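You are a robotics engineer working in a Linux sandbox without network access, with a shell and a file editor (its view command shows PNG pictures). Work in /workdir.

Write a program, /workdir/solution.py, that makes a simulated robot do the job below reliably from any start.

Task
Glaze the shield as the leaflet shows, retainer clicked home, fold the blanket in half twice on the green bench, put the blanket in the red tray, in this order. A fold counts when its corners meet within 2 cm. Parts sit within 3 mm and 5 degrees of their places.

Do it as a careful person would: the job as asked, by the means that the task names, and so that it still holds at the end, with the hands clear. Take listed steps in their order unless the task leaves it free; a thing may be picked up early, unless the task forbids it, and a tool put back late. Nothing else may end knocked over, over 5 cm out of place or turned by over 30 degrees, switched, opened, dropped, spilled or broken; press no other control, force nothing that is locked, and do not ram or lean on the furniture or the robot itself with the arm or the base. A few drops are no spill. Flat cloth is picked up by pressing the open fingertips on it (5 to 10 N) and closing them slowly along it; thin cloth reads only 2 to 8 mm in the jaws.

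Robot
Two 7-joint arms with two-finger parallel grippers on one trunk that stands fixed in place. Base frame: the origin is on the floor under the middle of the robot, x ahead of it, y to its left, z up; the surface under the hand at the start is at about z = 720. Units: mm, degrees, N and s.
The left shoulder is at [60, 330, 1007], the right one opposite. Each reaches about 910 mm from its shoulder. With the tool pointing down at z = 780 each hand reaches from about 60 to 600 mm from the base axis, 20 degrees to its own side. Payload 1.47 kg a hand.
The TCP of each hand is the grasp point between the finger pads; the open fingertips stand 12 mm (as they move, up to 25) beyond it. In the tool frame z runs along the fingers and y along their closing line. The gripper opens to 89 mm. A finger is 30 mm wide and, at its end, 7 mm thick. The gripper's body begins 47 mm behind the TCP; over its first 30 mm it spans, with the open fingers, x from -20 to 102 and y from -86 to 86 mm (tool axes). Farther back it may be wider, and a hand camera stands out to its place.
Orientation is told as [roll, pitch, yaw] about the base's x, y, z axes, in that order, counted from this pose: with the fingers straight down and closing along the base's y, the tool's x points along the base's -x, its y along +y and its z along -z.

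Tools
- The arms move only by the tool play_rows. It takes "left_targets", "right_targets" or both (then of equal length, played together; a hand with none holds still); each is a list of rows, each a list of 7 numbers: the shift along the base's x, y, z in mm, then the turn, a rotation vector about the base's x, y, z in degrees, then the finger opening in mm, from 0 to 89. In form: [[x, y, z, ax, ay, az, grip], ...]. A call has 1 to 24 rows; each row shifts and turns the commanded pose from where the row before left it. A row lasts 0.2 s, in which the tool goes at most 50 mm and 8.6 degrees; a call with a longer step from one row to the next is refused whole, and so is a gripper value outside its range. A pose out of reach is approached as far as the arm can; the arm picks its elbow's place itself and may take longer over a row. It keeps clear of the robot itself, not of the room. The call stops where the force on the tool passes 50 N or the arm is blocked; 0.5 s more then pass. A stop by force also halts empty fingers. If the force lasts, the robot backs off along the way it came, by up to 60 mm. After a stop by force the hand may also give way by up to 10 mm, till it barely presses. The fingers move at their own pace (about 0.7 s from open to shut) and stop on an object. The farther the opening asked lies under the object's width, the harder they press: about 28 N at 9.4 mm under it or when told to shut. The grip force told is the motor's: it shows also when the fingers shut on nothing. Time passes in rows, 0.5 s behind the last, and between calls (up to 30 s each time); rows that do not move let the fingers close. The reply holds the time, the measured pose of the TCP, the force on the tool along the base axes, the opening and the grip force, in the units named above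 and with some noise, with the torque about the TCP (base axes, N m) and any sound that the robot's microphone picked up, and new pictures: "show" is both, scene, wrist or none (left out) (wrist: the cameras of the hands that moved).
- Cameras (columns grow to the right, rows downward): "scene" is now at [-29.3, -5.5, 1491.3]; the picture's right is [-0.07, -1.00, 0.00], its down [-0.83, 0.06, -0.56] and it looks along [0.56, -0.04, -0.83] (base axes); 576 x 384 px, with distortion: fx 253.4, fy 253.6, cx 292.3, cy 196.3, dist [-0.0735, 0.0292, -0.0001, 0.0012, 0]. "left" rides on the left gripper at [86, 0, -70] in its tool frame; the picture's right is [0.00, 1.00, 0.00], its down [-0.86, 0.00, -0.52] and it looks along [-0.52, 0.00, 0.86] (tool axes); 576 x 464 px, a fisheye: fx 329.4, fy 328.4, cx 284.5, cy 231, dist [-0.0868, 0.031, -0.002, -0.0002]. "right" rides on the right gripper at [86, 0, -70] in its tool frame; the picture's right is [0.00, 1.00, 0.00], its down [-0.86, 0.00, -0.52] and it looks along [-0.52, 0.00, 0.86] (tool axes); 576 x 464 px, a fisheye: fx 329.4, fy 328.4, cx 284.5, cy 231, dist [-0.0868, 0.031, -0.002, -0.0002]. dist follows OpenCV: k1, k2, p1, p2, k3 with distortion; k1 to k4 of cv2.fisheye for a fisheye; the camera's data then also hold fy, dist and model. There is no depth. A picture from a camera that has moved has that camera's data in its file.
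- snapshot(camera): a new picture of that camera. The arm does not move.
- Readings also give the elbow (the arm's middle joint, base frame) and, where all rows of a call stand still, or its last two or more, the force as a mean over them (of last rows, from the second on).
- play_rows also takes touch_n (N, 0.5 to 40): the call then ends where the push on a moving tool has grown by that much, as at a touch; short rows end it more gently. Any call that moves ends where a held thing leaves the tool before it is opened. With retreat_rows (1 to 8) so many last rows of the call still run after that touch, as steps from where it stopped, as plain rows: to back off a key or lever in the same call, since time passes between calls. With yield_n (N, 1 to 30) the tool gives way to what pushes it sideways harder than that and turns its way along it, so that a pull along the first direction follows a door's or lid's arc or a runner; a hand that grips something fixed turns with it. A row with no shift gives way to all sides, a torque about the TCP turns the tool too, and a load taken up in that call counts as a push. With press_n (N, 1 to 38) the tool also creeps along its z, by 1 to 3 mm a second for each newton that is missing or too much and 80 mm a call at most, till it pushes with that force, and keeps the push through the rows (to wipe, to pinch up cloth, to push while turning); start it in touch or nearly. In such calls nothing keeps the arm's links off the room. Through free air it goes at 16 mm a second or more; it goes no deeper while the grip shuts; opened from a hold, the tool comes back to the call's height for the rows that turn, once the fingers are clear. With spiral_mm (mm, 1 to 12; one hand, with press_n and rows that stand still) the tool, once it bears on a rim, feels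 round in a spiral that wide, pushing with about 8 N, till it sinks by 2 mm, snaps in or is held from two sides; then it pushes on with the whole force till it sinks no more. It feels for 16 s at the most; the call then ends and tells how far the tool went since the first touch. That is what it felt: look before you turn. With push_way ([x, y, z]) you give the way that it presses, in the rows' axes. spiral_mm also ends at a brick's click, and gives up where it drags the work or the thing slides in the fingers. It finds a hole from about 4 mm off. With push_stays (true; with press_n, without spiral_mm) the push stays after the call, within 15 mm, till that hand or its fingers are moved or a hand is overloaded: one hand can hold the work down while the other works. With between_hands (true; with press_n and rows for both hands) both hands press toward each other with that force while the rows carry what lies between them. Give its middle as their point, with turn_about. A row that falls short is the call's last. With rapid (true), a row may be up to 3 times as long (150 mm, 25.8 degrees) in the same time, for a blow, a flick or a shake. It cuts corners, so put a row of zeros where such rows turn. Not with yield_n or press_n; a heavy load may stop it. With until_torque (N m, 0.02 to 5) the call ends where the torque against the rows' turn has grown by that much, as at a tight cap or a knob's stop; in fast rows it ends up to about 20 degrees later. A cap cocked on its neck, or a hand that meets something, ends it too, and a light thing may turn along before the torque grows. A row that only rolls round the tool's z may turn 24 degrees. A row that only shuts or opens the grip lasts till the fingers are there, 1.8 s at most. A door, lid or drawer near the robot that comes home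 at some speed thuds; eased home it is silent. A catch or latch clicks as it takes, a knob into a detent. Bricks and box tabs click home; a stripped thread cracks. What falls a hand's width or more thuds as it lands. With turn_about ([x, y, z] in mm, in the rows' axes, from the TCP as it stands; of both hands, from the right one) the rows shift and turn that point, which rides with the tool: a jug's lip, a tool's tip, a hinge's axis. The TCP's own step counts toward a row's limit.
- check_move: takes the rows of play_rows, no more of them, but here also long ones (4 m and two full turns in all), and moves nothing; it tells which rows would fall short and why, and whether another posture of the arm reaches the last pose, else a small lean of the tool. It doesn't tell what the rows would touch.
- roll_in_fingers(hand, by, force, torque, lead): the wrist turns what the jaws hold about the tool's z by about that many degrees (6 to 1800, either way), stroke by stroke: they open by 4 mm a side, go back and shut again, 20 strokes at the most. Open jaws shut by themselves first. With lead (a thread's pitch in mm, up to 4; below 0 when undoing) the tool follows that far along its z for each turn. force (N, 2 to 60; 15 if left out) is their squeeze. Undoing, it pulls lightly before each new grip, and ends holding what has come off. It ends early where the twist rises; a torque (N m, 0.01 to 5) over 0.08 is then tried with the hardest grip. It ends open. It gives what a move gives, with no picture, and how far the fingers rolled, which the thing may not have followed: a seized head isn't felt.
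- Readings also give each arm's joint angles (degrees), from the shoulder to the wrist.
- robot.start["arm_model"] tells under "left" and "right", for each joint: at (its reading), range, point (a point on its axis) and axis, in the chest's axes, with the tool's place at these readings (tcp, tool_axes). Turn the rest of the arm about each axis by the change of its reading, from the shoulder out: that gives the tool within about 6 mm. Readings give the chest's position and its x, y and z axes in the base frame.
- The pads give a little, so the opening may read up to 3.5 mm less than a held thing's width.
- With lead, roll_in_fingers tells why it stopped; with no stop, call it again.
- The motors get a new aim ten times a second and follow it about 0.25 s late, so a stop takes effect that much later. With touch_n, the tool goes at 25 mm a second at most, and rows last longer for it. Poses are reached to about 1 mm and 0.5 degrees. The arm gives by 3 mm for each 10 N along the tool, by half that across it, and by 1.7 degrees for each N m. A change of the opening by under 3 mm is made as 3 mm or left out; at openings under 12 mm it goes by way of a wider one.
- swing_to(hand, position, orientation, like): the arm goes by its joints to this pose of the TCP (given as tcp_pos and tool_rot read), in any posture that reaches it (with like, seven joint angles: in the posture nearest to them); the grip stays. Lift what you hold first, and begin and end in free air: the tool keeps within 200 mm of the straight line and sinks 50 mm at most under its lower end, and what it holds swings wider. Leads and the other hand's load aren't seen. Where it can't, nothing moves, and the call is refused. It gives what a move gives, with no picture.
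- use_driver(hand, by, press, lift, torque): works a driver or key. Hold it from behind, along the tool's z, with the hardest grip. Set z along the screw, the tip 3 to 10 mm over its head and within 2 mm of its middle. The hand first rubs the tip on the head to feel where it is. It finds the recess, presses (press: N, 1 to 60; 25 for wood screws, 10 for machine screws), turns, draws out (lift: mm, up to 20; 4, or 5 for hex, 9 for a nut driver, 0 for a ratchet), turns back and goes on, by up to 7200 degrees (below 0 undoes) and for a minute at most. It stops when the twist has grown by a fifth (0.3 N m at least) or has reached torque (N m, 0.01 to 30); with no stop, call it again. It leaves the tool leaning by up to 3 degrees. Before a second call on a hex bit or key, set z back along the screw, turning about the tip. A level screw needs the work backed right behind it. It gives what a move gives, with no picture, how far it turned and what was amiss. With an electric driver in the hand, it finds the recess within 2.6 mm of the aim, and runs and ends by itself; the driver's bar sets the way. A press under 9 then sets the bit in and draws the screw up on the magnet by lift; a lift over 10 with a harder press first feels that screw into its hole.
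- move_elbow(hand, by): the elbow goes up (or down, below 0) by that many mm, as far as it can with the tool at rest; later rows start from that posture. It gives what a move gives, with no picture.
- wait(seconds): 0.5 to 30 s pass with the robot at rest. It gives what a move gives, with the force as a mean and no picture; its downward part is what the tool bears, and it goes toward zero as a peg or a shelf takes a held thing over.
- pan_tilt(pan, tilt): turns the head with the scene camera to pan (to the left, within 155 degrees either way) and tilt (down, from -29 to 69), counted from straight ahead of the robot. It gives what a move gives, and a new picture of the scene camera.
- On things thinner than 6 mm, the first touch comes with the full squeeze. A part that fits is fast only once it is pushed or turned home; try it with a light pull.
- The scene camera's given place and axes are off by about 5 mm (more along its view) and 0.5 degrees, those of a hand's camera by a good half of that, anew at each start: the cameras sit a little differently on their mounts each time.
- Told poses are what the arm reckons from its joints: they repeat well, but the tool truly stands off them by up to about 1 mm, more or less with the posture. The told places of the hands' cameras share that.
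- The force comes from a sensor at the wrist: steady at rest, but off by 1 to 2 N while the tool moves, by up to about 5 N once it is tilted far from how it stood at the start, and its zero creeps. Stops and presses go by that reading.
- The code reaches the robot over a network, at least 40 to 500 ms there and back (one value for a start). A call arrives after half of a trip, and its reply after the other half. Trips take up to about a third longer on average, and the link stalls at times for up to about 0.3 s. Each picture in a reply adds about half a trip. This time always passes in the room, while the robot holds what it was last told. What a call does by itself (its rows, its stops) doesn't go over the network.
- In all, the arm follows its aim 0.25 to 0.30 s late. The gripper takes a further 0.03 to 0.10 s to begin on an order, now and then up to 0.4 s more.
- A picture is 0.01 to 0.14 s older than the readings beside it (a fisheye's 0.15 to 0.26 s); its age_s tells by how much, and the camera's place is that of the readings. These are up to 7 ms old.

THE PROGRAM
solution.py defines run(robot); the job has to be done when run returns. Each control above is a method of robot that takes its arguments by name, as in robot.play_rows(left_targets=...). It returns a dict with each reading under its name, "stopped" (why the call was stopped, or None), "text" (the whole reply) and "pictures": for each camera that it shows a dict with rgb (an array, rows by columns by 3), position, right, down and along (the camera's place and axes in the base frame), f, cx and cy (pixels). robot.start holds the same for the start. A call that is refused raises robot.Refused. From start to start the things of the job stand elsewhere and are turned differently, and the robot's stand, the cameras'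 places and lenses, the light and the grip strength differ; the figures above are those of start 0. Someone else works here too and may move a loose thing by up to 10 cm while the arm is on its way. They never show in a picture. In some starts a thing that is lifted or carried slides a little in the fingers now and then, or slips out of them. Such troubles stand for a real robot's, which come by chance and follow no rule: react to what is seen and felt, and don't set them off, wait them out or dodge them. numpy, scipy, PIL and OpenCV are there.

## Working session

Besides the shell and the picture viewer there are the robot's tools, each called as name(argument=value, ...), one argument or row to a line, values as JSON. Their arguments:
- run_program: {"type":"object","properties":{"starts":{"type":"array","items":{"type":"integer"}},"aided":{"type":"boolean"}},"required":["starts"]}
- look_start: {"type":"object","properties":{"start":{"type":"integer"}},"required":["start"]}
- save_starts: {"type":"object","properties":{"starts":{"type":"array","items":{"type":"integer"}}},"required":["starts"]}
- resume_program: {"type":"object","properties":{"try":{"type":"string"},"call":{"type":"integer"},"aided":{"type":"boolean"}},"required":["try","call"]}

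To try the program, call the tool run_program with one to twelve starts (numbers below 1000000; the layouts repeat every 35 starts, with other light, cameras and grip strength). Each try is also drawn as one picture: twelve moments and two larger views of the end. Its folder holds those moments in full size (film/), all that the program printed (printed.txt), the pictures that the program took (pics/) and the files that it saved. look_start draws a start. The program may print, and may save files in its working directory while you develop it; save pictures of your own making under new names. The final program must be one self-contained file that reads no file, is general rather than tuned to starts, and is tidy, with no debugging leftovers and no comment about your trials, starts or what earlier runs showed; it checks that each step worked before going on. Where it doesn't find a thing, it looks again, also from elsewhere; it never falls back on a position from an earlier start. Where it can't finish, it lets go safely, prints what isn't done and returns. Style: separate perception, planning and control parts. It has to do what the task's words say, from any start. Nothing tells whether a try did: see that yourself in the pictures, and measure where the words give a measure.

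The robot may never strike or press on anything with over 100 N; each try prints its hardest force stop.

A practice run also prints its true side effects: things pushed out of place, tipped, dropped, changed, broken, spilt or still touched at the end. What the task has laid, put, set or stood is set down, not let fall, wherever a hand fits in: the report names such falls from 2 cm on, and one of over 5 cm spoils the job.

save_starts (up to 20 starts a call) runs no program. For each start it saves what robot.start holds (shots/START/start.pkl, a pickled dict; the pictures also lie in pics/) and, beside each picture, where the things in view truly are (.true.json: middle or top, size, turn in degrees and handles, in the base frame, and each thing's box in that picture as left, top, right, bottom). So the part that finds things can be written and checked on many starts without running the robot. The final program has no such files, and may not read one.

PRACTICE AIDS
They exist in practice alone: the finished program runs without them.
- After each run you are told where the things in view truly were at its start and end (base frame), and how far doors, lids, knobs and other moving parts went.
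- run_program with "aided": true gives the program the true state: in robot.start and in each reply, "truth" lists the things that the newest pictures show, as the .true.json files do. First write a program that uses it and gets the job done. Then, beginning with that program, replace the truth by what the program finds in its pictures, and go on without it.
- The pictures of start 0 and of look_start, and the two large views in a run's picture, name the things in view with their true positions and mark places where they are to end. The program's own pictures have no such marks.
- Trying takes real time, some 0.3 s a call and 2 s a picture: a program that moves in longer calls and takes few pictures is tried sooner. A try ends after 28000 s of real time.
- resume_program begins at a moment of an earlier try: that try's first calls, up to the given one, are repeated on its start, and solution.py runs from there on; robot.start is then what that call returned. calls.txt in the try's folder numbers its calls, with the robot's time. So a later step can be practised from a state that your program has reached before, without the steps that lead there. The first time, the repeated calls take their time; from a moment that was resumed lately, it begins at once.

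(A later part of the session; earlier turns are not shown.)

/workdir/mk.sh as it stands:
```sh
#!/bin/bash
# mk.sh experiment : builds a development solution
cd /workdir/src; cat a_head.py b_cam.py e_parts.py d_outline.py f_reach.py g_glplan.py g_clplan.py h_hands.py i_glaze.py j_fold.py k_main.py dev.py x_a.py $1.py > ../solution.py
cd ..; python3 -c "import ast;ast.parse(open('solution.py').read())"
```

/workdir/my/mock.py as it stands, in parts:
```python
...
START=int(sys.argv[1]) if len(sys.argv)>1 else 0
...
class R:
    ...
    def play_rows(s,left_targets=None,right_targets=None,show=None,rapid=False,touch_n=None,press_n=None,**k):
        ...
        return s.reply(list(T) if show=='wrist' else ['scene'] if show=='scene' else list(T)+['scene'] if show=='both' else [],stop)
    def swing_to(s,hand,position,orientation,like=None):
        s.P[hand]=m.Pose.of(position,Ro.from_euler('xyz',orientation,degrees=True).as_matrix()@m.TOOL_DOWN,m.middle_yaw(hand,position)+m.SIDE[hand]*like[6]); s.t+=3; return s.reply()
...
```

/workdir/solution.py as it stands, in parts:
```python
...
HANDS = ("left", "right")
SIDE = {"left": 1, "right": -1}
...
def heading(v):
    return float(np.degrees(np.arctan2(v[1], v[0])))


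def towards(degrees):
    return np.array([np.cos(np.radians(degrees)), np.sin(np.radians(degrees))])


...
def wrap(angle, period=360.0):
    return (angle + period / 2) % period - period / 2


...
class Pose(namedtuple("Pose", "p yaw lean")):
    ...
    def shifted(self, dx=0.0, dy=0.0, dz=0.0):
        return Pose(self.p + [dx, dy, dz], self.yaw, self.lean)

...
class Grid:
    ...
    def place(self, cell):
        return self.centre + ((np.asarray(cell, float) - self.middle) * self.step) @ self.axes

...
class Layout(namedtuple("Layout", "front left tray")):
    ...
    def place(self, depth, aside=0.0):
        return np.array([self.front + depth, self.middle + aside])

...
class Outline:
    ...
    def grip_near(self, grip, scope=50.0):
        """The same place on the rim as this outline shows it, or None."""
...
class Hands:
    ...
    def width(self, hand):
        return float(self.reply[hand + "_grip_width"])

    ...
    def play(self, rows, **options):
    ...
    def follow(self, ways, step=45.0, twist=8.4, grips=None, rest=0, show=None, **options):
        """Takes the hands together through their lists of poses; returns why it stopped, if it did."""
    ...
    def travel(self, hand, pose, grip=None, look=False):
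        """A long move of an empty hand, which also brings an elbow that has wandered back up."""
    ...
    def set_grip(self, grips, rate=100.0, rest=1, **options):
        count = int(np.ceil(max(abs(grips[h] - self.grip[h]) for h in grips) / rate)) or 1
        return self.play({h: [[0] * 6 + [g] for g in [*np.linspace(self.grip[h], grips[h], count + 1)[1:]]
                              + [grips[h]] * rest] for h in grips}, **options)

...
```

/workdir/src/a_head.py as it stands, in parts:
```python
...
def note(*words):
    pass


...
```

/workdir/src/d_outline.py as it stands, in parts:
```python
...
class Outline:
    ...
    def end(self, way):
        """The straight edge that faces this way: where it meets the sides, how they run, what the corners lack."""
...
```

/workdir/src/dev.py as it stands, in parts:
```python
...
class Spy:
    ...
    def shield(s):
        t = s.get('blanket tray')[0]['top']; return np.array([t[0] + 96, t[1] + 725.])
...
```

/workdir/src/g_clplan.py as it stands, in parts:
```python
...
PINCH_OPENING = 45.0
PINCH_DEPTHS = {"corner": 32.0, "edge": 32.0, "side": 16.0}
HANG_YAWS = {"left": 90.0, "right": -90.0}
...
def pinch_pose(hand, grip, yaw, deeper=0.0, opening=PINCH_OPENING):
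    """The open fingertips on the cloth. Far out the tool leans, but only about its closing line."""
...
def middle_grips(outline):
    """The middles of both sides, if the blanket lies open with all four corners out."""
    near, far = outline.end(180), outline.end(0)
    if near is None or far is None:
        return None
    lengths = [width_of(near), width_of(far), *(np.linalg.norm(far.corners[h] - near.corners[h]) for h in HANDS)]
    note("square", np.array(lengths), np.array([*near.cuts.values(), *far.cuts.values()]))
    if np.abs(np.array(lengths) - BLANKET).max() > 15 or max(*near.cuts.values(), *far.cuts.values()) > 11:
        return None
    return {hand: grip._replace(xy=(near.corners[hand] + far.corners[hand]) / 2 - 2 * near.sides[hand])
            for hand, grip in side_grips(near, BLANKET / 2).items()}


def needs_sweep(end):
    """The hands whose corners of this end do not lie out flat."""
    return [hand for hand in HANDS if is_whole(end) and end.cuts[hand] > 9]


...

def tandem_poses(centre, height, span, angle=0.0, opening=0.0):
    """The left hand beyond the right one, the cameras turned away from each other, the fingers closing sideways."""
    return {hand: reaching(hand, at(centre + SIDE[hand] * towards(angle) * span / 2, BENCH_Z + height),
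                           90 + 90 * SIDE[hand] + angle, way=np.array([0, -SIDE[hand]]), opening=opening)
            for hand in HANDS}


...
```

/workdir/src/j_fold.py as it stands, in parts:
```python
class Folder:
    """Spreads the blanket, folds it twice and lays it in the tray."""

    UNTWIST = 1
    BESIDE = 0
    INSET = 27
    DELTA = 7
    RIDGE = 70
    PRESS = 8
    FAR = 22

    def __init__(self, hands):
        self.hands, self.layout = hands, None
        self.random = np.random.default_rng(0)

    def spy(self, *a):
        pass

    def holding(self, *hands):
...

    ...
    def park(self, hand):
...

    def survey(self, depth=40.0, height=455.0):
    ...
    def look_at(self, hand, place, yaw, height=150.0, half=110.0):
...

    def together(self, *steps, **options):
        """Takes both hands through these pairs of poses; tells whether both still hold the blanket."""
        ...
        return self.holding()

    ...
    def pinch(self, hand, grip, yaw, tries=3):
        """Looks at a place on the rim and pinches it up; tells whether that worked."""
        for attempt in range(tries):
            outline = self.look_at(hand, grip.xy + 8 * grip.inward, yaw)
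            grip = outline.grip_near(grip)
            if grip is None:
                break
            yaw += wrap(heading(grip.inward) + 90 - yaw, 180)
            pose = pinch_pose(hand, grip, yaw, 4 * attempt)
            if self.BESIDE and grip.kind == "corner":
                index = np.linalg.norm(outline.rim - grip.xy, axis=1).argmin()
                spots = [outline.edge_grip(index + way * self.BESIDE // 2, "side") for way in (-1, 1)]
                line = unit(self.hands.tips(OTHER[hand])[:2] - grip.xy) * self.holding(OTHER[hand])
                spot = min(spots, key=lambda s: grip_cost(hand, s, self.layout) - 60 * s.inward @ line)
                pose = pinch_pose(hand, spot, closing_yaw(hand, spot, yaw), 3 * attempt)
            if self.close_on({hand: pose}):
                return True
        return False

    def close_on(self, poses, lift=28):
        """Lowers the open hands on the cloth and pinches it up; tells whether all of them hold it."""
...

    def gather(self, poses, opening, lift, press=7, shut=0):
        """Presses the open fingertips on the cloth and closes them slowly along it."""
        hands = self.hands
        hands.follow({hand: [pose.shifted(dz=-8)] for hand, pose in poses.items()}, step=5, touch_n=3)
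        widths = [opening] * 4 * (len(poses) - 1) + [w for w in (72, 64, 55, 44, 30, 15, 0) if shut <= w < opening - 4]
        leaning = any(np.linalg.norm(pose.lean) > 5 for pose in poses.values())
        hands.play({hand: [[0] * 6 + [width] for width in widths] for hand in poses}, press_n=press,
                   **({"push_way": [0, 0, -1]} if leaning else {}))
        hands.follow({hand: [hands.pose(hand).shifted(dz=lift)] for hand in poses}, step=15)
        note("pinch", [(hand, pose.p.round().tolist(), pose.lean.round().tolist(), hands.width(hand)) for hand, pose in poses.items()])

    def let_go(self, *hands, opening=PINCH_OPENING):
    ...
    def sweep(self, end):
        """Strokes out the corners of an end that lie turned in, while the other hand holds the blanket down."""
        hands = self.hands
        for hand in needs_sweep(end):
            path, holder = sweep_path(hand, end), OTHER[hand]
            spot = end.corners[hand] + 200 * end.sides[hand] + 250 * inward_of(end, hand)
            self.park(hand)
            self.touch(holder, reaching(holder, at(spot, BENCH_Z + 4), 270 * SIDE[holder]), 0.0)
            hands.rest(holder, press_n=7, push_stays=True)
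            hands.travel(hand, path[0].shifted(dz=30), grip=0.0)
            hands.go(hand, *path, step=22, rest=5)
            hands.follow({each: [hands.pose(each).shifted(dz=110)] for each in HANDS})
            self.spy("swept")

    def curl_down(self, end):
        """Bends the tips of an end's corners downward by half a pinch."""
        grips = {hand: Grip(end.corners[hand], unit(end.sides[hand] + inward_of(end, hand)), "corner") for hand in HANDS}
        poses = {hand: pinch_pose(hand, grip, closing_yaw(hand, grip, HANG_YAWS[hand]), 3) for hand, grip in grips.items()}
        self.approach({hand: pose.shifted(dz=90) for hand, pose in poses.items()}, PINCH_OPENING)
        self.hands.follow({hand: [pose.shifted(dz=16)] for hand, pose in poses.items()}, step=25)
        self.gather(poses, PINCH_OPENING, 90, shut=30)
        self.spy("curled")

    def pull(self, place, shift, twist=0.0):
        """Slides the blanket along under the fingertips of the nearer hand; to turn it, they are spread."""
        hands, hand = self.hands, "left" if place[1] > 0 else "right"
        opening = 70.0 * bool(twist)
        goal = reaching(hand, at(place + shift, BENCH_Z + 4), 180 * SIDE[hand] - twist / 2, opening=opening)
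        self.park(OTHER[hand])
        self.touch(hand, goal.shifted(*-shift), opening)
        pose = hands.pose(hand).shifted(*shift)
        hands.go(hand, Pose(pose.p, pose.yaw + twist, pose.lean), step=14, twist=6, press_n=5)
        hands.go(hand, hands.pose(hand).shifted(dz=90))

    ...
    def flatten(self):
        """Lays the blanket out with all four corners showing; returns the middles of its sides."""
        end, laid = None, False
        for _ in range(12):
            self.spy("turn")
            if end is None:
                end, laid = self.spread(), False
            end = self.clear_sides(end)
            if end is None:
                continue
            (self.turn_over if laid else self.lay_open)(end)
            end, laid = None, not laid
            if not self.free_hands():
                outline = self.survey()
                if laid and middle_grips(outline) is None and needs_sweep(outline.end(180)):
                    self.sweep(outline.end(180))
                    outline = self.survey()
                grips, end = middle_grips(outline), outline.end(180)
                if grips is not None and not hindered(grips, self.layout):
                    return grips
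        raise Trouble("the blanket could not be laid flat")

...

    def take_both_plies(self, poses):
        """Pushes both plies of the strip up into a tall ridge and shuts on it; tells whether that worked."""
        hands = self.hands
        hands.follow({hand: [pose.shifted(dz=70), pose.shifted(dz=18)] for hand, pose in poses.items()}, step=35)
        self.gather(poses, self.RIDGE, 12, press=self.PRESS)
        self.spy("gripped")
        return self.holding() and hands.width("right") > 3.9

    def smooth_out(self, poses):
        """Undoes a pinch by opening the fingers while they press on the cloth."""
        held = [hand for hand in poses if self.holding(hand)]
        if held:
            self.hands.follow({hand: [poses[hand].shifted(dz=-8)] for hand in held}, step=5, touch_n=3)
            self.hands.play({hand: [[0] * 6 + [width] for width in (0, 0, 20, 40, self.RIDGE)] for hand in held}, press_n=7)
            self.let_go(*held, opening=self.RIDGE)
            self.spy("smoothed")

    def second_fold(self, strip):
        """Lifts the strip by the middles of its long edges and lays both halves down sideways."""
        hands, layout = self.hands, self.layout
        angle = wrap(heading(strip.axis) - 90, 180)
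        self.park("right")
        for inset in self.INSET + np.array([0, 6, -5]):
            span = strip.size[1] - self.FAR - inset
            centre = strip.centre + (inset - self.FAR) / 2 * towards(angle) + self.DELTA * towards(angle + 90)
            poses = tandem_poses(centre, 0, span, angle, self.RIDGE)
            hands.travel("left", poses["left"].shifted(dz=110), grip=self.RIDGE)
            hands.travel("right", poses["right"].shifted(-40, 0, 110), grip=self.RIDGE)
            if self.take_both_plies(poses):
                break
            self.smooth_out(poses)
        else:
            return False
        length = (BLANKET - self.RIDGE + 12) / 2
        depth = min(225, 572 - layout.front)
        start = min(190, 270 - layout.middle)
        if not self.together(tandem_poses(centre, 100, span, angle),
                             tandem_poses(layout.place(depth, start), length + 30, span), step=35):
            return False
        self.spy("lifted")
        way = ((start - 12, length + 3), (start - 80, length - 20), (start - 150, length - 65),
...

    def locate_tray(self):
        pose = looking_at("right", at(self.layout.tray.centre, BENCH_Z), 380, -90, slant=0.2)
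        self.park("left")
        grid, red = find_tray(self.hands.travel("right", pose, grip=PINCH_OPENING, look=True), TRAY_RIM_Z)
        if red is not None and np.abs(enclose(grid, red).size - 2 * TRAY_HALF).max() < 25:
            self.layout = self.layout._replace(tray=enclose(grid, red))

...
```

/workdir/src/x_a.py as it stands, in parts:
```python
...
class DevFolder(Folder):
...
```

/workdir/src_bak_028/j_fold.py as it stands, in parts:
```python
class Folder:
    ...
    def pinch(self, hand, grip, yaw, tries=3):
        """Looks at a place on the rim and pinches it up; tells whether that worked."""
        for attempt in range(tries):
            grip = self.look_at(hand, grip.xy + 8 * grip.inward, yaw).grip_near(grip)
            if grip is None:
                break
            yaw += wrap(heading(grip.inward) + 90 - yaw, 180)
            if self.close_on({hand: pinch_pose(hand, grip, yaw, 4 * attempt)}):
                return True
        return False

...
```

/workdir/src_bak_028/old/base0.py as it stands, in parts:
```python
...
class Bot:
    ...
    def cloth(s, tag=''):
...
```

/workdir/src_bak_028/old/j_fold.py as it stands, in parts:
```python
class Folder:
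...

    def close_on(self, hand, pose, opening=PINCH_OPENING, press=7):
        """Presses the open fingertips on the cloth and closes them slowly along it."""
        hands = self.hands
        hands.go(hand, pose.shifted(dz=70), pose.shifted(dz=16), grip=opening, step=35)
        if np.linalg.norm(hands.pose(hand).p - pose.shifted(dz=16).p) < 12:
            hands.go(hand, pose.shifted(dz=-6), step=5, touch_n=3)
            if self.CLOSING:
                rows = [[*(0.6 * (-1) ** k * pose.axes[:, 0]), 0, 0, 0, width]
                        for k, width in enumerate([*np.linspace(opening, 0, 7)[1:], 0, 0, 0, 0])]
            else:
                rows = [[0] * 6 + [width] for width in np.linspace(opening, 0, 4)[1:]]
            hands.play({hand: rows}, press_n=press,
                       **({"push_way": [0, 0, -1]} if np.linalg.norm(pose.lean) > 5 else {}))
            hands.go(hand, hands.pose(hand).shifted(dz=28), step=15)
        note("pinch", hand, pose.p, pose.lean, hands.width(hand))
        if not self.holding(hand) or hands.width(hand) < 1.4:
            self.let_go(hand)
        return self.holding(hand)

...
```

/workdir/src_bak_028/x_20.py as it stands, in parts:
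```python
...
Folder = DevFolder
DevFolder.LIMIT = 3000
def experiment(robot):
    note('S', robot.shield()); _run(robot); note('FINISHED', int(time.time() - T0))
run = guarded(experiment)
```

View /workdir/my/a.png

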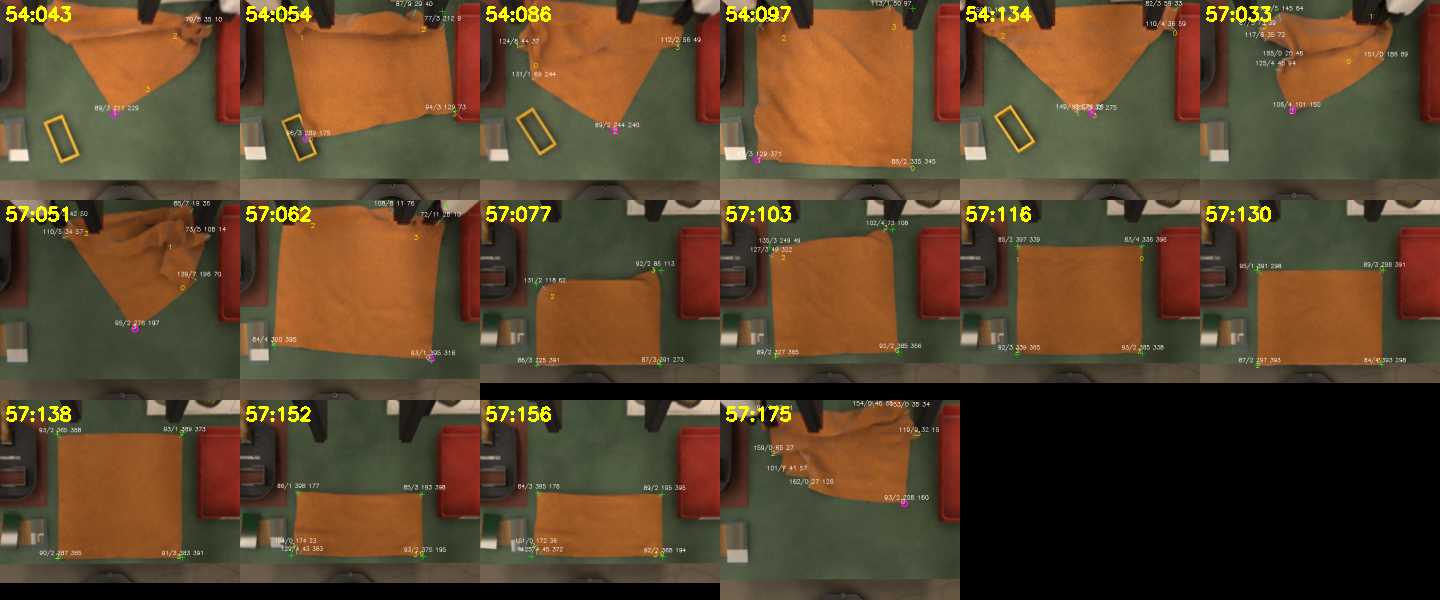

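```bash
cd /workdir && grep -n "def tandem_poses" -A7 runs/026_start35/solution.py && python3 - <<'EOF'
def sub(path, a, b):
    s = open(path).read()
    assert s.count(a) == 1, (path, a, s.count(a))
    open(path, 'w').write(s.replace(a, b))
f = 'src/j_fold.py'; s = open(f).read()
a = s.index('    def take_both_plies('); b = s.index('    def locate_tray(')
s = s[:a] + '''    def take_both_plies(self, poses):
        """Pinches up a ridge, then takes it anew at its foot, which gets the lower ply deep into the jaws too."""
        hands = self.hands
        if not self.close_on(poses, lift=12):
            return False
        self.spy("gripped")
        for opening in (44, 26):
            hands.set_grip(dict.fromkeys(HANDS, opening), rate=20, rest=0)
            self.gather(poses, opening, 12, press=10)
            self.spy("gripped")
            if self.holding() and hands.width("right") < 8.5:
                return True
        return False

    def smooth_out(self, poses):
        """Undoes a pinch by opening the fingers while they press on the cloth."""
        held = [hand for hand in poses if self.holding(hand)]
        if held:
            self.hands.follow({hand: [poses[hand].shifted(dz=-8)] for hand in held}, step=5, touch_n=3)
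            self.hands.play({hand: [[0] * 6 + [width] for width in (0, 0, 15, 30, PINCH_OPENING)] for hand in held},
                            press_n=7)
            self.let_go(*held)
            self.spy("smoothed")

    def second_fold(self, strip):
        """Lifts the strip by the middles of its long edges and lays both halves down sideways."""
        hands, layout = self.hands, self.layout
        angle = wrap(heading(strip.axis) - 90, 180)
        self.park("right")
        for inset in self.INSET + np.array([0, 6, -5]):
            span = strip.size[1] - 20 - inset
            centre = strip.centre + (inset - 20) / 2 * towards(angle) + self.DELTA * towards(angle + 90)
            poses = tandem_poses(centre, 0, span, angle, PINCH_OPENING)
            hands.travel("left", poses["left"].shifted(dz=110), grip=PINCH_OPENING)
            hands.travel("right", poses["right"].shifted(-40, 0, 110), grip=PINCH_OPENING)
            if self.take_both_plies(poses):
                break
            self.smooth_out(poses)
        else:
            return False
        depth, start = min(225, 572 - layout.front), min(190, 270 - layout.middle)
        if not self.together(tandem_poses(centre, 100, span, angle),
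                             tandem_poses(layout.place(depth, start), 197, span), step=35):
            return False
        self.spy("lifted")
        way = ((12, 170, 0), (80, 147, 0), (150, 102, 0), (235, 48, 0.3), (268, 24, 0.7), (270, 13, 1))
        if not self.together(*(tandem_poses(layout.place(depth, start - ahead), height, span, back=back * self.BACK)
                               for ahead, height, back in way), step=30):
            return False
        self.spy("placed")
        self.let_go(*HANDS, opening=20)
        return True

''' + s[b:]
a = s.index('    def curl_down('); b = s.index('    def pull(')
s = s[:a] + s[b:]
a = s.index('            pose = pinch_pose(hand, grip, yaw, 4 * attempt)\n'); b = s.index('                return True\n', a)
s = s[:a] + '            if self.close_on({hand: pinch_pose(hand, grip, yaw, 4 * attempt)}):\n' + s[b:]
open(f, 'w').write(s)
sub(f, '''    BESIDE = 0
''', '''    BACK = 0
''')
sub(f, '''    RIDGE = 70
    PRESS = 8
    FAR = 22
''', '')
sub(f, '''            outline = self.look_at(hand, grip.xy + 8 * grip.inward, yaw)
            grip = outline.grip_near(grip)
''', '''            grip = self.look_at(hand, grip.xy + 8 * grip.inward, yaw).grip_near(grip)
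''')
sub(f, 'press=7, shut=0):', 'press=7):')
sub(f, '[w for w in (72, 64, 55, 44, 30, 15, 0) if shut <= w < opening - 4]', '[width for width in (30, 15, 0) if width < opening - 4]')
g = 'src/g_clplan.py'
sub(g, '"corner": 32.0', '"corner": 52.0')
sub(g, '*far.cuts.values()) > 11:', '*far.cuts.values()) > 12.5:')
sub(g, '''def tandem_poses(centre, height, span, angle=0.0, opening=0.0):''', '''def tandem_poses(centre, height, span, angle=0.0, opening=0.0, back=0.0):''')
sub(g, '''90 + 90 * SIDE[hand] + angle, way=''', '''90 + 90 * SIDE[hand] + angle, (0, back), way=''')
EOF
grep -n "def tandem_poses" -A5 src/g_clplan.py; grep -n "def gather" -A10 runs/026_start35/solution.py
```

```text
870:def tandem_poses(centre, height, span, angle=0.0, opening=0.0, back=0.0):
871-    """The left hand beyond the right one, the cameras turned away from each other, the fingers closing sideways."""
872-    return {hand: reaching(hand, at(centre + SIDE[hand] * towards(angle) * span / 2, BENCH_Z + height),
873-                           90 + 90 * SIDE[hand] + angle, (0, -back), np.array([0, -SIDE[hand]]), opening)
874-            for hand in HANDS}
875-
876-
877-def ledge_pose(place, height, opening):
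130:def tandem_poses(centre, height, span, angle=0.0, opening=0.0, back=0.0):
131-    """The left hand beyond the right one, the cameras turned away from each other, the fingers closing sideways."""
132-    return {hand: reaching(hand, at(centre + SIDE[hand] * towards(angle) * span / 2, BENCH_Z + height),
133-                           90 + 90 * SIDE[hand] + angle, (0, back), way=np.array([0, -SIDE[hand]]), opening=opening)
134-            for hand in HANDS}
135-
1438:    def gather(self, poses, opening, lift, press=7):
1439-        """Presses the open fingertips on the cloth and closes them slowly along it."""
1440-        hands = self.hands
1441-        hands.follow({hand: [pose.shifted(dz=-8)] for hand, pose in poses.items()}, step=5, touch_n=3)
1442-        widths = [opening] * 4 * (len(poses) - 1) + [*np.linspace(opening, 0, 4)[1:]]
1443-        leaning = any(np.linalg.norm(pose.lean) > 5 for pose in poses.values())
1444-        hands.play({hand: [[0] * 6 + [width] for width in widths] for hand in poses}, press_n=press,
1445-                   **({"push_way": [0, 0, -1]} if leaning else {}))
1446-        hands.follow({hand: [hands.pose(hand).shifted(dz=lift)] for hand in poses}, step=15)
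1447-        note("pinch", [(hand, pose.p.round().tolist(), pose.lean.round().tolist(), hands.width(hand)) for hand, pose in poses.items()])
1448-
```

```bash
cd /workdir && sed -i 's/angle, (0, back), way=np.array(\[0, -SIDE\[hand\]\]), opening=opening)/angle, (0, -back), np.array([0, -SIDE[hand]]), opening)/' src/g_clplan.py && python3 - <<'EOF'
p='/workdir/src/j_fold.py'; s=open(p).read()
s=s.replace("[width for width in (30, 15, 0) if width < opening - 4]","[*np.linspace(opening, 0, 4)[1:]]")
s=s.replace('''                if laid and middle_grips(outline) is None and needs_sweep(outline.end(180)):
                    self.sweep(outline.end(180))
                    outline = self.survey()
''','''                if laid and self.sweep(outline.end(180)):
                    outline = self.survey()
''')
s=s.replace('''            self.spy("swept")
''','''            self.spy("swept")
        return bool(needs_sweep(end))
''')
open(p,'w').write(s)
p='/workdir/src/x_20.py'; s=open(p).read()
s=s.replace("DevFolder.LIMIT = 3000","DevFolder.LIMIT = 2300").replace("    note('S', robot.shield()); _run","    DevFolder.BACK = 12 * (START % 2)\n    note('S', robot.shield()); _run")
open(p,'w').write(s)
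EOF
grep -n "swept" runs/029_start*/log.txt | cut -c1-170 | head; grep -n "STOP\|TEXT" runs/029_start47/calls.log | cut -c1-160 | sort | awk -F: '{$1="";print}' | sort | uniq -c | sort -rn | head; ./mk.sh x_20; python3 my/mock.py 0 2>&1 | tail -3
```

```text
runs/029_start47/log.txt:33:## swept call 81 t 219.00 w 1094 [[281, -240, 652], [281, 149, 640], [597, 149, 721], [561, -222, 721]] [389, 316, 372, 280, 501, 464]
runs/029_start49/log.txt:37:## swept call 105 t 246.30 w 1391 [[560, -244, 721], [577, 147, 721], [273, 164, 624], [281, -217, 606]] [391, 304, 381, 280, 498, 469]
runs/029_start52/log.txt:44:## swept call 110 t 286.10 w 1524 [[332, 103, 639], [642, 101, 721], [579, -279, 721], [333, -278, 639]] [310, 385, 246, 381, 454, 489]
runs/029_start57/log.txt:34:## swept call 85 t 219.60 w 1118 [[340, -248, 622], [328, 133, 640], [558, 90, 724], [628, -230, 730]] [381, 233, 327, 288, 402, 470]
runs/029_start57/log.txt:35:## swept call 94 t 238.60 w 1173 [[340, -248, 622], [329, 133, 640], [558, 90, 724], [628, -231, 723]] [381, 233, 328, 288, 402, 471]
      7      STOP stopped in row 5 (left hand)  the force on the tool changed by as much as was asked; the commanded pose now lies on the row's line, as far along as
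      4      STOP stopped in row 6 (right hand)  the force on the tool changed by as much as was asked; the commanded pose now lies on the row's line, as far along a
      4      STOP stopped in row 5 (right hand)  the force on the tool changed by as much as was asked; the commanded pose now lies on the row's line, as far along a
      2      STOP stopped in row 5 (right hand)  the force on the tool changed by as much as was asked; the commanded pose now lies on the row's line, as far along as
      1      STOP stopped in row 6 (left hand)  the force on the tool changed by as much as was asked; the commanded pose now lies on the row's line, as far along as 
      1      STOP stopped in row 6 (left hand)  the force on the tool changed by as much as was asked; the commanded pose now lies on the row's line, as far along as
      1      STOP stopped in row 4 (right hand)  the force on the tool changed by as much as was asked; the commanded pose now lies on the row's line, as far along a
      1      STOP stopped in row 4 (left hand)  the force on the tool changed by as much as was asked; the commanded pose now lies on the row's line, as far along as
      1      STOP stopped in row 13 (left hand)  the force on the tool changed by as much as was asked; the commanded pose now lies on the row's line, as far along as
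      1      STOP stopped in row 13 (left hand)  the force on the tool changed by as much as was asked; the commanded pose now lies on the row's line, as far along a
AttributeError: 'R' object has no attribute 'move_elbow'

time 20.500000000000004
```

```bash
cd /workdir && grep -n "def swing_to" -B1 -A4 my/mock.py; python3 - <<'EOF'
p='/workdir/my/mock.py'; s=open(p).read()
s=s.replace("    def swing_to(","    def move_elbow(s, hand, by): return s.play_rows(**{hand + '_targets': [[0]*6+[40]]})\n    def swing_to(",1)
open(p,'w').write(s)
EOF
python3 my/mock.py 0 2>&1 | tail -4; awk '/^#7[3-9] /,/^#82 /' runs/029_start47/calls.log | cut -c1-200 | head -40
```

```text
88-        return s.reply(list(T) if show=='wrist' else ['scene'] if show=='scene' else list(T)+['scene'] if show=='both' else [],stop)
89:    def swing_to(s,hand,position,orientation,like=None):
90-        s.P[hand]=m.Pose.of(position,Ro.from_euler('xyz',orientation,degrees=True).as_matrix()@m.TOOL_DOWN,m.middle_yaw(hand,position)+m.SIDE[hand]*like[6]); s.t+=3; return s.reply()
91-    def snapshot(s,camera): return dict(pictures={camera:s.pic(camera)},text='taken')
92-    def pan_tilt(s,pan,tilt): return s.reply(['scene'])
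93-r=R(); m.run(r); pickle.dump([(t,h,p.p,p.axes,p.yaw) for t,h,p in r.log],open('poses.pkl','wb')); print('time',r.t); os.system('cut -c1-220 log.txt | tail -%s'%(sys.argv[2] if len(sys.argv)>2 else 40))
together None [3.2, 3.2]
FINISHED 18
Not done: folding the blanket and laying it in the tray (the blanket could not be spread)
time 998.2000000000023
#73 play_rows {'rapid': True, 'show': 'wrist'} t=201.6 w=1046(+5)
    r n=9 p[410.2, -36.5, 1199.5] r[0.3, 0.1, -0.1] F[0.1, -0.3, 0.3] w44.8/0.0 q[  41    2   -1   76    0  102 -140]
#74 play_rows {'rapid': True} t=204.6 w=1050(+4)
    r n=6 p[396.3, -376.0, 950.1] r[-0.2, -0.1, -89.8] F[0.3, -0.1, 0.4] w44.8/0.1 q[ 12 -26 -18 143  -9  62 -90]
#75 play_rows {'rapid': True} t=207.1 w=1053(+3)
    l n=9 p[397.8, 11.4, 839.3] r[-0.1, 0.2, -90.1] F[0.0, -0.4, 0.3] w0.0/20.3 q[ 23  10  21 128  -5  43 137]
#76 play_rows {} t=208.2 w=1056(+2)
    l n=2 p[397.9, 11.8, 764.3] r[0.1, -0.3, -90.2] F[0.5, -0.2, -0.2] w0.0/20.2 q[ 25  20  18 130 -11  31 141]
#77 play_rows {'touch_n': 3} t=210.0 w=1061(+5)
    l n=6 p[397.4, 12.3, 746.2] r[0.1, -0.2, -90.2] F[-0.2, -0.2, 0.5] w0.0/20.3 q[ 26  23  16 130 -13  28 142]
    STOP stopped in row 6 (left hand): the force on the tool changed by as much as was asked; the commanded pose now lies on the row's line, as far along as the tool got
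    cloth [[285, -233, 641], [283, 153, 640], [598, 159, 721], [542, -209, 721]] 0.8 740.0
#78 play_rows {'press_n': 7, 'push_stays': True} t=211.0 w=1065(+4)
    l n=2 p[398.6, 11.1, 745.9] r[0.3, -0.3, -90.2] F[-1.7, 0.7, 9.8] w0.0/20.6 q[ 26  23  16 130 -13  28 143]
    cloth [[285, -232, 641], [281, 153, 640], [598, 159, 721], [542, -209, 721]] 0.81 740.0
#79 play_rows {'rapid': True} t=213.3 w=1072(+8)
    r n=4 p[538.4, -179.5, 848.2] r[-0.2, 0.2, -134.4] F[0.0, -0.2, 0.0] w0.0/22.2 q[ 21  15  -4 119   2  46 -29]
    cloth [[286, -232, 641], [280, 152, 640], [598, 159, 721], [542, -209, 721]] 0.81 740.0
#80 play_rows {} t=216.9 w=1087(+15)
    r n=15 p[581.4, -218.7, 746.4] r[0.2, -0.1, -134.4] F[0.4, 0.1, 2.3] w0.0/22.9 q[ 15  32  -3 114   3  35 -35]
    cloth [[281, -240, 654], [282, 147, 640], [598, 150, 721], [562, -222, 721]] 0.81 730.0
#81 play_rows {} t=219.0 w=1094(+7)
    l n=3 p[397.4, 12.4, 852.2] r[0.1, -0.1, -89.8] F[-0.1, -0.3, 0.0] w0.0/20.3 q[ 24   8  20 128  -4  44 136]
    r n=3 p[581.7, -217.9, 855.9] r[0.2, -0.2, -134.4] F[0.1, -0.4, 0.3] w0.0/22.5 q[ 15  19  -3 111   1  50 -34]
    cloth [[281, -240, 652], [281, 149, 640], [597, 149, 721], [561, -222, 721]] 0.8 731.0
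#82 play_rows {'rapid': True} t=221.6 w=1100(+5)
```

run_program(
  starts=[59,60,61,62,63,64,65,66,67,68,69,70],
  aided=true,
)

```text
start 59: the program ran to its end; ended at 623 s after 256 calls; force stops 0; side effects: none; picture: runs/030_start59/film.png
truly, at the start (base frame, mm): cover lens middle [389.0, 227.0, 733.0], turned -2.0 degrees; cover lens middle [385.0, 390.0, 733.0], turned 0.0 degrees; filter lens middle [393.0, 311.0, 733.0], turned 5.0 degrees; lens retainer middle [426.0, 142.0, 726.0], turned -14.0 degrees; blanket middle [581.0, -97.0, 744.0], its own corners [[585.0, -33.0, 721.0], [701.0, -118.0, 721.0], [508.0, -210.0, 721.0], [521.0, 1.0, 721.0]], 22% lying open; green bench top [645.0, -20.0, 720.0], turned -90.0 degrees; blanket tray top [560.0, -410.0, 724.0], turned -90.0 degrees; hand shield middle [656.0, 315.0, 744.0], turned -90.0 degrees; red tray middle [560.0, -410.0, 737.0], turned -90.0 degrees
truly, at the end (base frame, mm): cover lens middle [552.0, 311.0, 739.0], turned -90.0 degrees; filter lens middle [554.0, 311.0, 736.0], turned -90.0 degrees; lens retainer middle [553.0, 312.0, 747.0], turned -90.0 degrees; blanket middle [607.0, -57.0, 726.0], its own corners [[485.0, 2.0, 721.0], [634.0, -247.0, 723.0], [388.0, -79.0, 721.0], [655.0, 42.0, 725.0]], 46% lying open; green bench top [645.0, -20.0, 720.0], turned -90.0 degrees; blanket tray top [560.0, -410.0, 724.0], turned -90.0 degrees; leaflet middle [821.0, -321.0, 853.0], turned -93.0 degrees; hand shield middle [652.0, 312.0, 744.0], turned -90.0 degrees; red tray middle [560.0, -410.0, 737.0], turned -90.0 degrees
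Not done: folding the blanket and laying it in the tray (time)

start 60: the program ran to its end; ended at 593 s after 241 calls; force stops 0; side effects: none; picture: runs/030_start60/film.png
truly, at the start (base frame, mm): cover lens middle [439.0, 219.0, 733.0], turned 4.0 degrees; cover lens middle [432.0, 396.0, 733.0], turned 5.0 degrees; filter lens middle [425.0, 301.0, 733.0], turned 5.0 degrees; lens retainer middle [523.0, 119.0, 726.0], turned 29.0 degrees; blanket middle [593.0, -126.0, 743.0], its own corners [[620.0, -63.0, 721.0], [699.0, -160.0, 721.0], [511.0, -177.0, 728.0], [510.0, -9.0, 722.0]], 25% lying open; green bench top [695.0, -20.0, 720.0], turned -90.0 degrees; blanket tray top [610.0, -410.0, 724.0], turned -90.0 degrees; red tray middle [610.0, -410.0, 737.0], turned -90.0 degrees; leaflet middle [890.0, -276.0, 853.0], turned -95.0 degrees
truly, at the end (base frame, mm): cover lens middle [605.0, 311.0, 739.0], turned -89.0 degrees; filter lens middle [604.0, 312.0, 736.0], turned -89.0 degrees; lens retainer middle [604.0, 312.0, 747.0], turned -89.0 degrees; blanket middle [683.0, 28.0, 733.0], its own corners [[731.0, -214.0, 721.0], [619.0, 94.0, 740.0], [565.0, 31.0, 721.0], [675.0, 106.0, 739.0]], 30% lying open; green bench top [695.0, -20.0, 720.0], turned -90.0 degrees; blanket tray top [610.0, -410.0, 724.0], turned -90.0 degrees; leaflet middle [890.0, -276.0, 853.0], turned -95.0 degrees; hand shield middle [703.0, 313.0, 744.0], turned -89.0 degrees; red tray middle [610.0, -410.0, 737.0], turned -90.0 degrees
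Not done: folding the blanket and laying it in the tray (time)

start 61: the program ran to its end; ended at 588 s after 246 calls; force stops 0; side effects: none; picture: runs/030_start61/film.png
truly, at the start (base frame, mm): cover lens middle [485.0, 320.0, 733.0], turned -9.0 degrees; cover lens middle [474.0, 494.0, 733.0], turned 7.0 degrees; filter lens middle [485.0, 405.0, 733.0], turned 0.0 degrees; lens retainer middle [538.0, 211.0, 726.0], turned 19.0 degrees; blanket middle [634.0, -1.0, 740.0], its own corners [[675.0, 70.0, 721.0], [762.0, -49.0, 721.0], [517.0, -79.0, 722.0], [576.0, 111.0, 722.0]], 26% lying open; green bench top [745.0, 80.0, 720.0], turned -90.0 degrees; blanket tray top [660.0, -310.0, 724.0], turned -90.0 degrees
truly, at the end (base frame, mm): cover lens middle [655.0, 410.0, 739.0], turned -89.0 degrees; filter lens middle [655.0, 410.0, 736.0], turned -89.0 degrees; lens retainer middle [655.0, 410.0, 747.0], turned -89.0 degrees; blanket middle [608.0, 97.0, 722.0], its own corners [[397.0, 274.0, 721.0], [728.0, 236.0, 721.0], [812.0, -82.0, 721.0], [421.0, -102.0, 724.0]], 95% lying open; green bench top [745.0, 80.0, 720.0], turned -90.0 degrees; blanket tray top [660.0, -310.0, 724.0], turned -90.0 degrees; red tray middle [660.0, -310.0, 737.0], turned -90.0 degrees
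Not done: folding the blanket and laying it in the tray (time)

start 62: the program ran to its end; ended at 636 s after 283 calls; force stops 0; side effects: none; picture: runs/030_start62/film.png
truly, at the start (base frame, mm): cover lens middle [391.0, 368.0, 733.0], turned 5.0 degrees; cover lens middle [387.0, 548.0, 733.0], turned -3.0 degrees; filter lens middle [385.0, 462.0, 733.0], turned -3.0 degrees; lens retainer middle [479.0, 263.0, 726.0], turned -155.0 degrees; blanket middle [549.0, 75.0, 738.0], its own corners [[575.0, 123.0, 721.0], [669.0, 32.0, 725.0], [471.0, 26.0, 721.0], [416.0, 212.0, 721.0]], 34% lying open; green bench top [645.0, 130.0, 720.0], turned -90.0 degrees; blanket tray top [560.0, -260.0, 724.0], turned -90.0 degrees; hand shield middle [656.0, 465.0, 744.0], turned -90.0 degrees; red tray middle [560.0, -260.0, 737.0], turned -90.0 degrees
truly, at the end (base frame, mm): cover lens middle [553.0, 462.0, 739.0], turned -90.0 degrees; filter lens middle [553.0, 462.0, 736.0], turned -90.0 degrees; lens retainer middle [553.0, 462.0, 747.0], turned 90.0 degrees; blanket middle [645.0, 142.0, 727.0], its own corners [[624.0, 312.0, 721.0], [499.0, 150.0, 721.0], [633.0, -66.0, 721.0], [531.0, 174.0, 723.0]], 31% lying open; green bench top [645.0, 130.0, 720.0], turned -90.0 degrees; blanket tray top [560.0, -260.0, 724.0], turned -90.0 degrees; leaflet middle [849.0, -156.0, 853.0], turned -98.0 degrees; hand shield middle [652.0, 462.0, 744.0], turned -90.0 degrees; red tray middle [560.0, -260.0, 737.0], turned -90.0 degrees
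Not done: folding the blanket and laying it in the tray (time)

start 63: the program ran to its end; ended at 649 s after 278 calls; force stops 0; side effects: none; picture: runs/030_start63/film.png
truly, at the start (base frame, mm): cover lens middle [436.0, 228.0, 733.0], turned 2.0 degrees; cover lens middle [430.0, 385.0, 733.0], turned -8.0 degrees; filter lens middle [440.0, 309.0, 733.0], turned 0.0 degrees; lens retainer middle [445.0, 125.0, 726.0], turned -6.0 degrees; blanket middle [620.0, -77.0, 740.0], its own corners [[647.0, 14.0, 721.0], [733.0, -117.0, 724.0], [532.0, -109.0, 726.0], [615.0, 19.0, 721.0]], 24% lying open; green bench top [695.0, -20.0, 720.0], turned -90.0 degrees; blanket tray top [610.0, -410.0, 724.0], turned -90.0 degrees; hand shield middle [706.0, 315.0, 744.0], turned -90.0 degrees
truly, at the end (base frame, mm): cover lens middle [602.0, 311.0, 739.0], turned -89.0 degrees; filter lens middle [603.0, 311.0, 736.0], turned -89.0 degrees; lens retainer middle [602.0, 311.0, 747.0], turned -90.0 degrees; blanket middle [697.0, -31.0, 734.0], its own corners [[670.0, -209.0, 723.0], [604.0, 141.0, 725.0], [604.0, 12.0, 721.0], [679.0, -204.0, 728.0]], 29% lying open; green bench top [695.0, -20.0, 720.0], turned -90.0 degrees; blanket tray top [610.0, -410.0, 724.0], turned -90.0 degrees; hand shield middle [701.0, 312.0, 744.0], turned -89.0 degrees; leaflet middle [924.0, -378.0, 853.0], turned -85.0 degrees; red tray middle [610.0, -410.0, 737.0], turned -90.0 degrees
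Not done: folding the blanket and laying it in the tray (time)

start 64: the program ran to its end; ended at 736 s after 342 calls; force stops 0; side effects: none; picture: runs/030_start64/film.png
truly, at the start (base frame, mm): cover lens middle [485.0, 320.0, 733.0], turned 0.0 degrees; cover lens middle [496.0, 483.0, 733.0], turned 0.0 degrees; filter lens middle [479.0, 406.0, 733.0], turned -3.0 degrees; lens retainer middle [618.0, 252.0, 726.0], turned 0.0 degrees; blanket middle [645.0, -33.0, 739.0], its own corners [[670.0, 42.0, 721.0], [760.0, -76.0, 726.0], [536.0, -93.0, 721.0], [536.0, 90.0, 722.0]], 30% lying open; green bench top [745.0, 80.0, 720.0], turned -90.0 degrees; blanket tray top [660.0, -310.0, 724.0], turned -90.0 degrees; hand shield middle [756.0, 415.0, 744.0], turned -90.0 degrees; red tray middle [660.0, -310.0, 737.0], turned -90.0 degrees
truly, at the end (base frame, mm): cover lens middle [655.0, 412.0, 739.0], turned -89.0 degrees; filter lens middle [656.0, 412.0, 736.0], turned -89.0 degrees; lens retainer middle [655.0, 412.0, 747.0], turned -89.0 degrees; blanket middle [752.0, 60.0, 730.0], its own corners [[710.0, 131.0, 723.0], [827.0, -147.0, 724.0], [569.0, 51.0, 726.0], [807.0, 284.0, 721.0]], 42% lying open; green bench top [745.0, 80.0, 720.0], turned -90.0 degrees; blanket tray top [660.0, -310.0, 724.0], turned -90.0 degrees; hand shield middle [754.0, 414.0, 744.0], turned -89.0 degrees; leaflet middle [964.0, -286.0, 853.0], turned -96.0 degrees; red tray middle [660.0, -310.0, 737.0], turned -90.0 degrees
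Not done: folding the blanket and laying it in the tray (time)

start 65: the program ran to its end; ended at 763 s after 325 calls; force stops 0; side effects: none; picture: runs/030_start65/film.png
truly, at the start (base frame, mm): cover lens middle [477.0, 372.0, 733.0], turned -8.0 degrees; cover lens middle [474.0, 546.0, 733.0], turned -8.0 degrees; filter lens middle [488.0, 457.0, 733.0], turned 2.0 degrees; lens retainer middle [610.0, 255.0, 726.0], turned -18.0 degrees; blanket middle [681.0, 56.0, 743.0], its own corners [[725.0, 142.0, 721.0], [799.0, 23.0, 727.0], [599.0, -29.0, 721.0], [586.0, 132.0, 721.0]], 23% lying open; green bench top [745.0, 130.0, 720.0], turned -90.0 degrees; blanket tray top [660.0, -260.0, 724.0], turned -90.0 degrees; red tray middle [660.0, -260.0, 737.0], turned -90.0 degrees; hand shield middle [756.0, 465.0, 744.0], turned -90.0 degrees
truly, at the end (base frame, mm): cover lens middle [652.0, 461.0, 739.0], turned -88.0 degrees; filter lens middle [652.0, 461.0, 736.0], turned -88.0 degrees; lens retainer middle [651.0, 461.0, 747.0], turned -88.0 degrees; blanket middle [723.0, 135.0, 728.0], its own corners [[754.0, -59.0, 760.0], [606.0, 100.0, 721.0], [721.0, 337.0, 721.0], [572.0, 167.0, 732.0]], 36% lying open; green bench top [745.0, 130.0, 720.0], turned -90.0 degrees; blanket tray top [660.0, -262.0, 724.0], turned -90.0 degrees; hand shield middle [750.0, 465.0, 744.0], turned -88.0 degrees; leaflet middle [988.0, -110.0, 853.0], turned -89.0 degrees; red tray middle [660.0, -262.0, 737.0], turned -90.0 degrees
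Not done: folding the blanket and laying it in the tray (time)

start 66: the program ran to its end; ended at 664 s after 283 calls; force stops 0; side effects: none; picture: runs/030_start66/film.png
truly, at the start (base frame, mm): cover lens middle [445.0, 364.0, 733.0], turned 1.0 degrees; cover lens middle [435.0, 540.0, 733.0], turned 0.0 degrees; filter lens middle [439.0, 454.0, 733.0], turned -10.0 degrees; lens retainer middle [522.0, 269.0, 726.0], turned 92.0 degrees; blanket middle [574.0, 51.0, 739.0], its own corners [[589.0, 113.0, 721.0], [695.0, 23.0, 723.0], [476.0, -27.0, 721.0], [426.0, 134.0, 722.0]], 30% lying open; green bench top [695.0, 130.0, 720.0], turned -90.0 degrees; blanket tray top [610.0, -260.0, 724.0], turned -90.0 degrees; hand shield middle [706.0, 465.0, 744.0], turned -90.0 degrees
truly, at the end (base frame, mm): cover lens middle [597.0, 451.0, 739.0], turned -100.0 degrees; filter lens middle [598.0, 451.0, 736.0], turned -100.0 degrees; lens retainer middle [597.0, 451.0, 747.0], turned 79.0 degrees; blanket middle [562.0, 115.0, 721.0], its own corners [[372.0, 305.0, 721.0], [398.0, -73.0, 739.0], [679.0, -80.0, 723.0], [666.0, 312.0, 723.0]], 86% lying open; green bench top [695.0, 130.0, 720.0], turned -90.0 degrees; blanket tray top [610.0, -260.0, 724.0], turned -90.0 degrees; red tray middle [610.0, -260.0, 737.0], turned -90.0 degrees
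Not done: folding the blanket and laying it in the tray (time)

start 67: the program ran to its end; ended at 652 s after 282 calls; force stops 0; side effects: none; picture: runs/030_start67/film.png
truly, at the start (base frame, mm): cover lens middle [387.0, 217.0, 733.0], turned 3.0 degrees; cover lens middle [385.0, 390.0, 733.0], turned 0.0 degrees; filter lens middle [390.0, 300.0, 733.0], turned -6.0 degrees; lens retainer middle [327.0, 72.0, 726.0], turned 87.0 degrees; blanket middle [618.0, -26.0, 743.0], its own corners [[667.0, 26.0, 721.0], [731.0, -83.0, 733.0], [505.0, -90.0, 721.0], [546.0, 92.0, 725.0]], 23% lying open; green bench top [645.0, -20.0, 720.0], turned -90.0 degrees; blanket tray top [560.0, -410.0, 724.0], turned -90.0 degrees; hand shield middle [656.0, 315.0, 744.0], turned -90.0 degrees; red tray middle [560.0, -410.0, 737.0], turned -90.0 degrees
truly, at the end (base frame, mm): cover lens middle [556.0, 311.0, 739.0], turned -89.0 degrees; filter lens middle [556.0, 311.0, 736.0], turned -89.0 degrees; lens retainer middle [555.0, 311.0, 747.0], turned 91.0 degrees; blanket middle [469.0, -223.0, 744.0], its own corners [[478.0, -188.0, 721.0], [456.0, -226.0, 722.0], [463.0, -222.0, 725.0], [547.0, -253.0, 725.0]], 13% lying open; green bench top [645.0, -20.0, 720.0], turned -90.0 degrees; blanket tray top [560.0, -410.0, 724.0], turned -90.0 degrees; red tray middle [560.0, -410.0, 737.0], turned -90.0 degrees; hand shield middle [654.0, 313.0, 744.0], turned -89.0 degrees; leaflet middle [858.0, -290.0, 853.0], turned -87.0 degrees
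Not done: folding the blanket and laying it in the tray (time)

start 68: the program ran to its end; ended at 600 s after 269 calls; force stops 0; side effects: none; picture: runs/030_start68/film.png
truly, at the start (base frame, mm): cover lens middle [488.0, 364.0, 733.0], turned 2.0 degrees; cover lens middle [481.0, 535.0, 733.0], turned 8.0 degrees; filter lens middle [489.0, 456.0, 733.0], turned 7.0 degrees; lens retainer middle [489.0, 259.0, 726.0], turned -162.0 degrees; blanket middle [715.0, 65.0, 742.0], its own corners [[725.0, 153.0, 721.0], [833.0, 63.0, 725.0], [626.0, -41.0, 721.0], [615.0, 133.0, 721.0]], 25% lying open; green bench top [745.0, 130.0, 720.0], turned -90.0 degrees; blanket tray top [660.0, -260.0, 724.0], turned -90.0 degrees; red tray middle [660.0, -260.0, 737.0], turned -90.0 degrees
truly, at the end (base frame, mm): cover lens middle [655.0, 461.0, 739.0], turned -89.0 degrees; filter lens middle [656.0, 461.0, 736.0], turned -89.0 degrees; lens retainer middle [655.0, 461.0, 747.0], turned 91.0 degrees; blanket middle [665.0, -260.0, 728.0], its own corners [[757.0, -358.0, 727.0], [756.0, -359.0, 728.0], [749.0, -359.0, 736.0], [755.0, -353.0, 725.0]], 26% lying open; green bench top [745.0, 130.0, 720.0], turned -90.0 degrees; blanket tray top [660.0, -260.0, 724.0], turned -90.0 degrees; hand shield middle [754.0, 463.0, 744.0], turned -89.0 degrees; red tray middle [660.0, -260.0, 737.0], turned -90.0 degrees; leaflet middle [939.0, -177.0, 853.0], turned -91.0 degrees
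The shield is glazed and the folded blanket lies in the tray.

start 69: the program ran to its end; ended at 783 s after 362 calls; force stops 0; side effects: none; picture: runs/030_start69/film.png
truly, at the start (base frame, mm): cover lens middle [381.0, 226.0, 733.0], turned 8.0 degrees; cover lens middle [385.0, 390.0, 733.0], turned 0.0 degrees; filter lens middle [389.0, 305.0, 733.0], turned -6.0 degrees; lens retainer middle [407.0, 139.0, 726.0], turned 14.0 degrees; blanket middle [506.0, -101.0, 742.0], its own corners [[521.0, -3.0, 721.0], [626.0, -101.0, 739.0], [418.0, -212.0, 721.0], [397.0, -22.0, 722.0]], 24% lying open; green bench top [645.0, -20.0, 720.0], turned -90.0 degrees; blanket tray top [560.0, -410.0, 724.0], turned -90.0 degrees; hand shield middle [656.0, 315.0, 744.0], turned -90.0 degrees
truly, at the end (base frame, mm): cover lens middle [555.0, 311.0, 739.0], turned -89.0 degrees; filter lens middle [555.0, 311.0, 736.0], turned -89.0 degrees; lens retainer middle [556.0, 311.0, 747.0], turned -89.0 degrees; blanket middle [499.0, -52.0, 724.0], its own corners [[399.0, 24.0, 721.0], [423.0, 58.0, 721.0], [400.0, 46.0, 721.0], [406.0, 22.0, 744.0]], 27% lying open; green bench top [645.0, -20.0, 720.0], turned -90.0 degrees; blanket tray top [560.0, -411.0, 724.0], turned -90.0 degrees; hand shield middle [654.0, 313.0, 744.0], turned -89.0 degrees; red tray middle [560.0, -411.0, 737.0], turned -90.0 degrees; leaflet middle [871.0, -306.0, 853.0], turned -84.0 degrees
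Not done: folding the blanket and laying it in the tray (time)

start 70: the program ran to its end; ended at 632 s after 259 calls; force stops 0; side effects: none; picture: runs/030_start70/film.png
truly, at the start (base frame, mm): cover lens middle [377.0, 225.0, 733.0], turned -5.0 degrees; cover lens middle [385.0, 390.0, 733.0], turned 0.0 degrees; filter lens middle [394.0, 313.0, 733.0], turned -3.0 degrees; lens retainer middle [421.0, 121.0, 726.0], turned 42.0 degrees; blanket middle [597.0, -117.0, 742.0], its own corners [[621.0, -40.0, 721.0], [708.0, -153.0, 722.0], [467.0, -163.0, 721.0], [516.0, -3.0, 721.0]], 23% lying open; green bench top [645.0, -20.0, 720.0], turned -90.0 degrees; blanket tray top [560.0, -410.0, 724.0], turned -90.0 degrees; hand shield middle [656.0, 315.0, 744.0], turned -90.0 degrees
truly, at the end (base frame, mm): cover lens middle [554.0, 312.0, 739.0], turned -89.0 degrees; filter lens middle [555.0, 312.0, 736.0], turned -90.0 degrees; lens retainer middle [555.0, 313.0, 747.0], turned -90.0 degrees; blanket middle [461.0, -236.0, 746.0], its own corners [[455.0, -191.0, 721.0], [438.0, -200.0, 721.0], [475.0, -187.0, 734.0], [439.0, -175.0, 721.0]], 11% lying open; green bench top [645.0, -20.0, 720.0], turned -90.0 degrees; blanket tray top [560.0, -410.0, 724.0], turned -90.0 degrees; red tray middle [560.0, -410.0, 737.0], turned -90.0 degrees; hand shield middle [654.0, 314.0, 744.0], turned -89.0 degrees; leaflet middle [890.0, -256.0, 853.0], turned -91.0 degrees
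Not done: folding the blanket and laying it in the tray (time)
```

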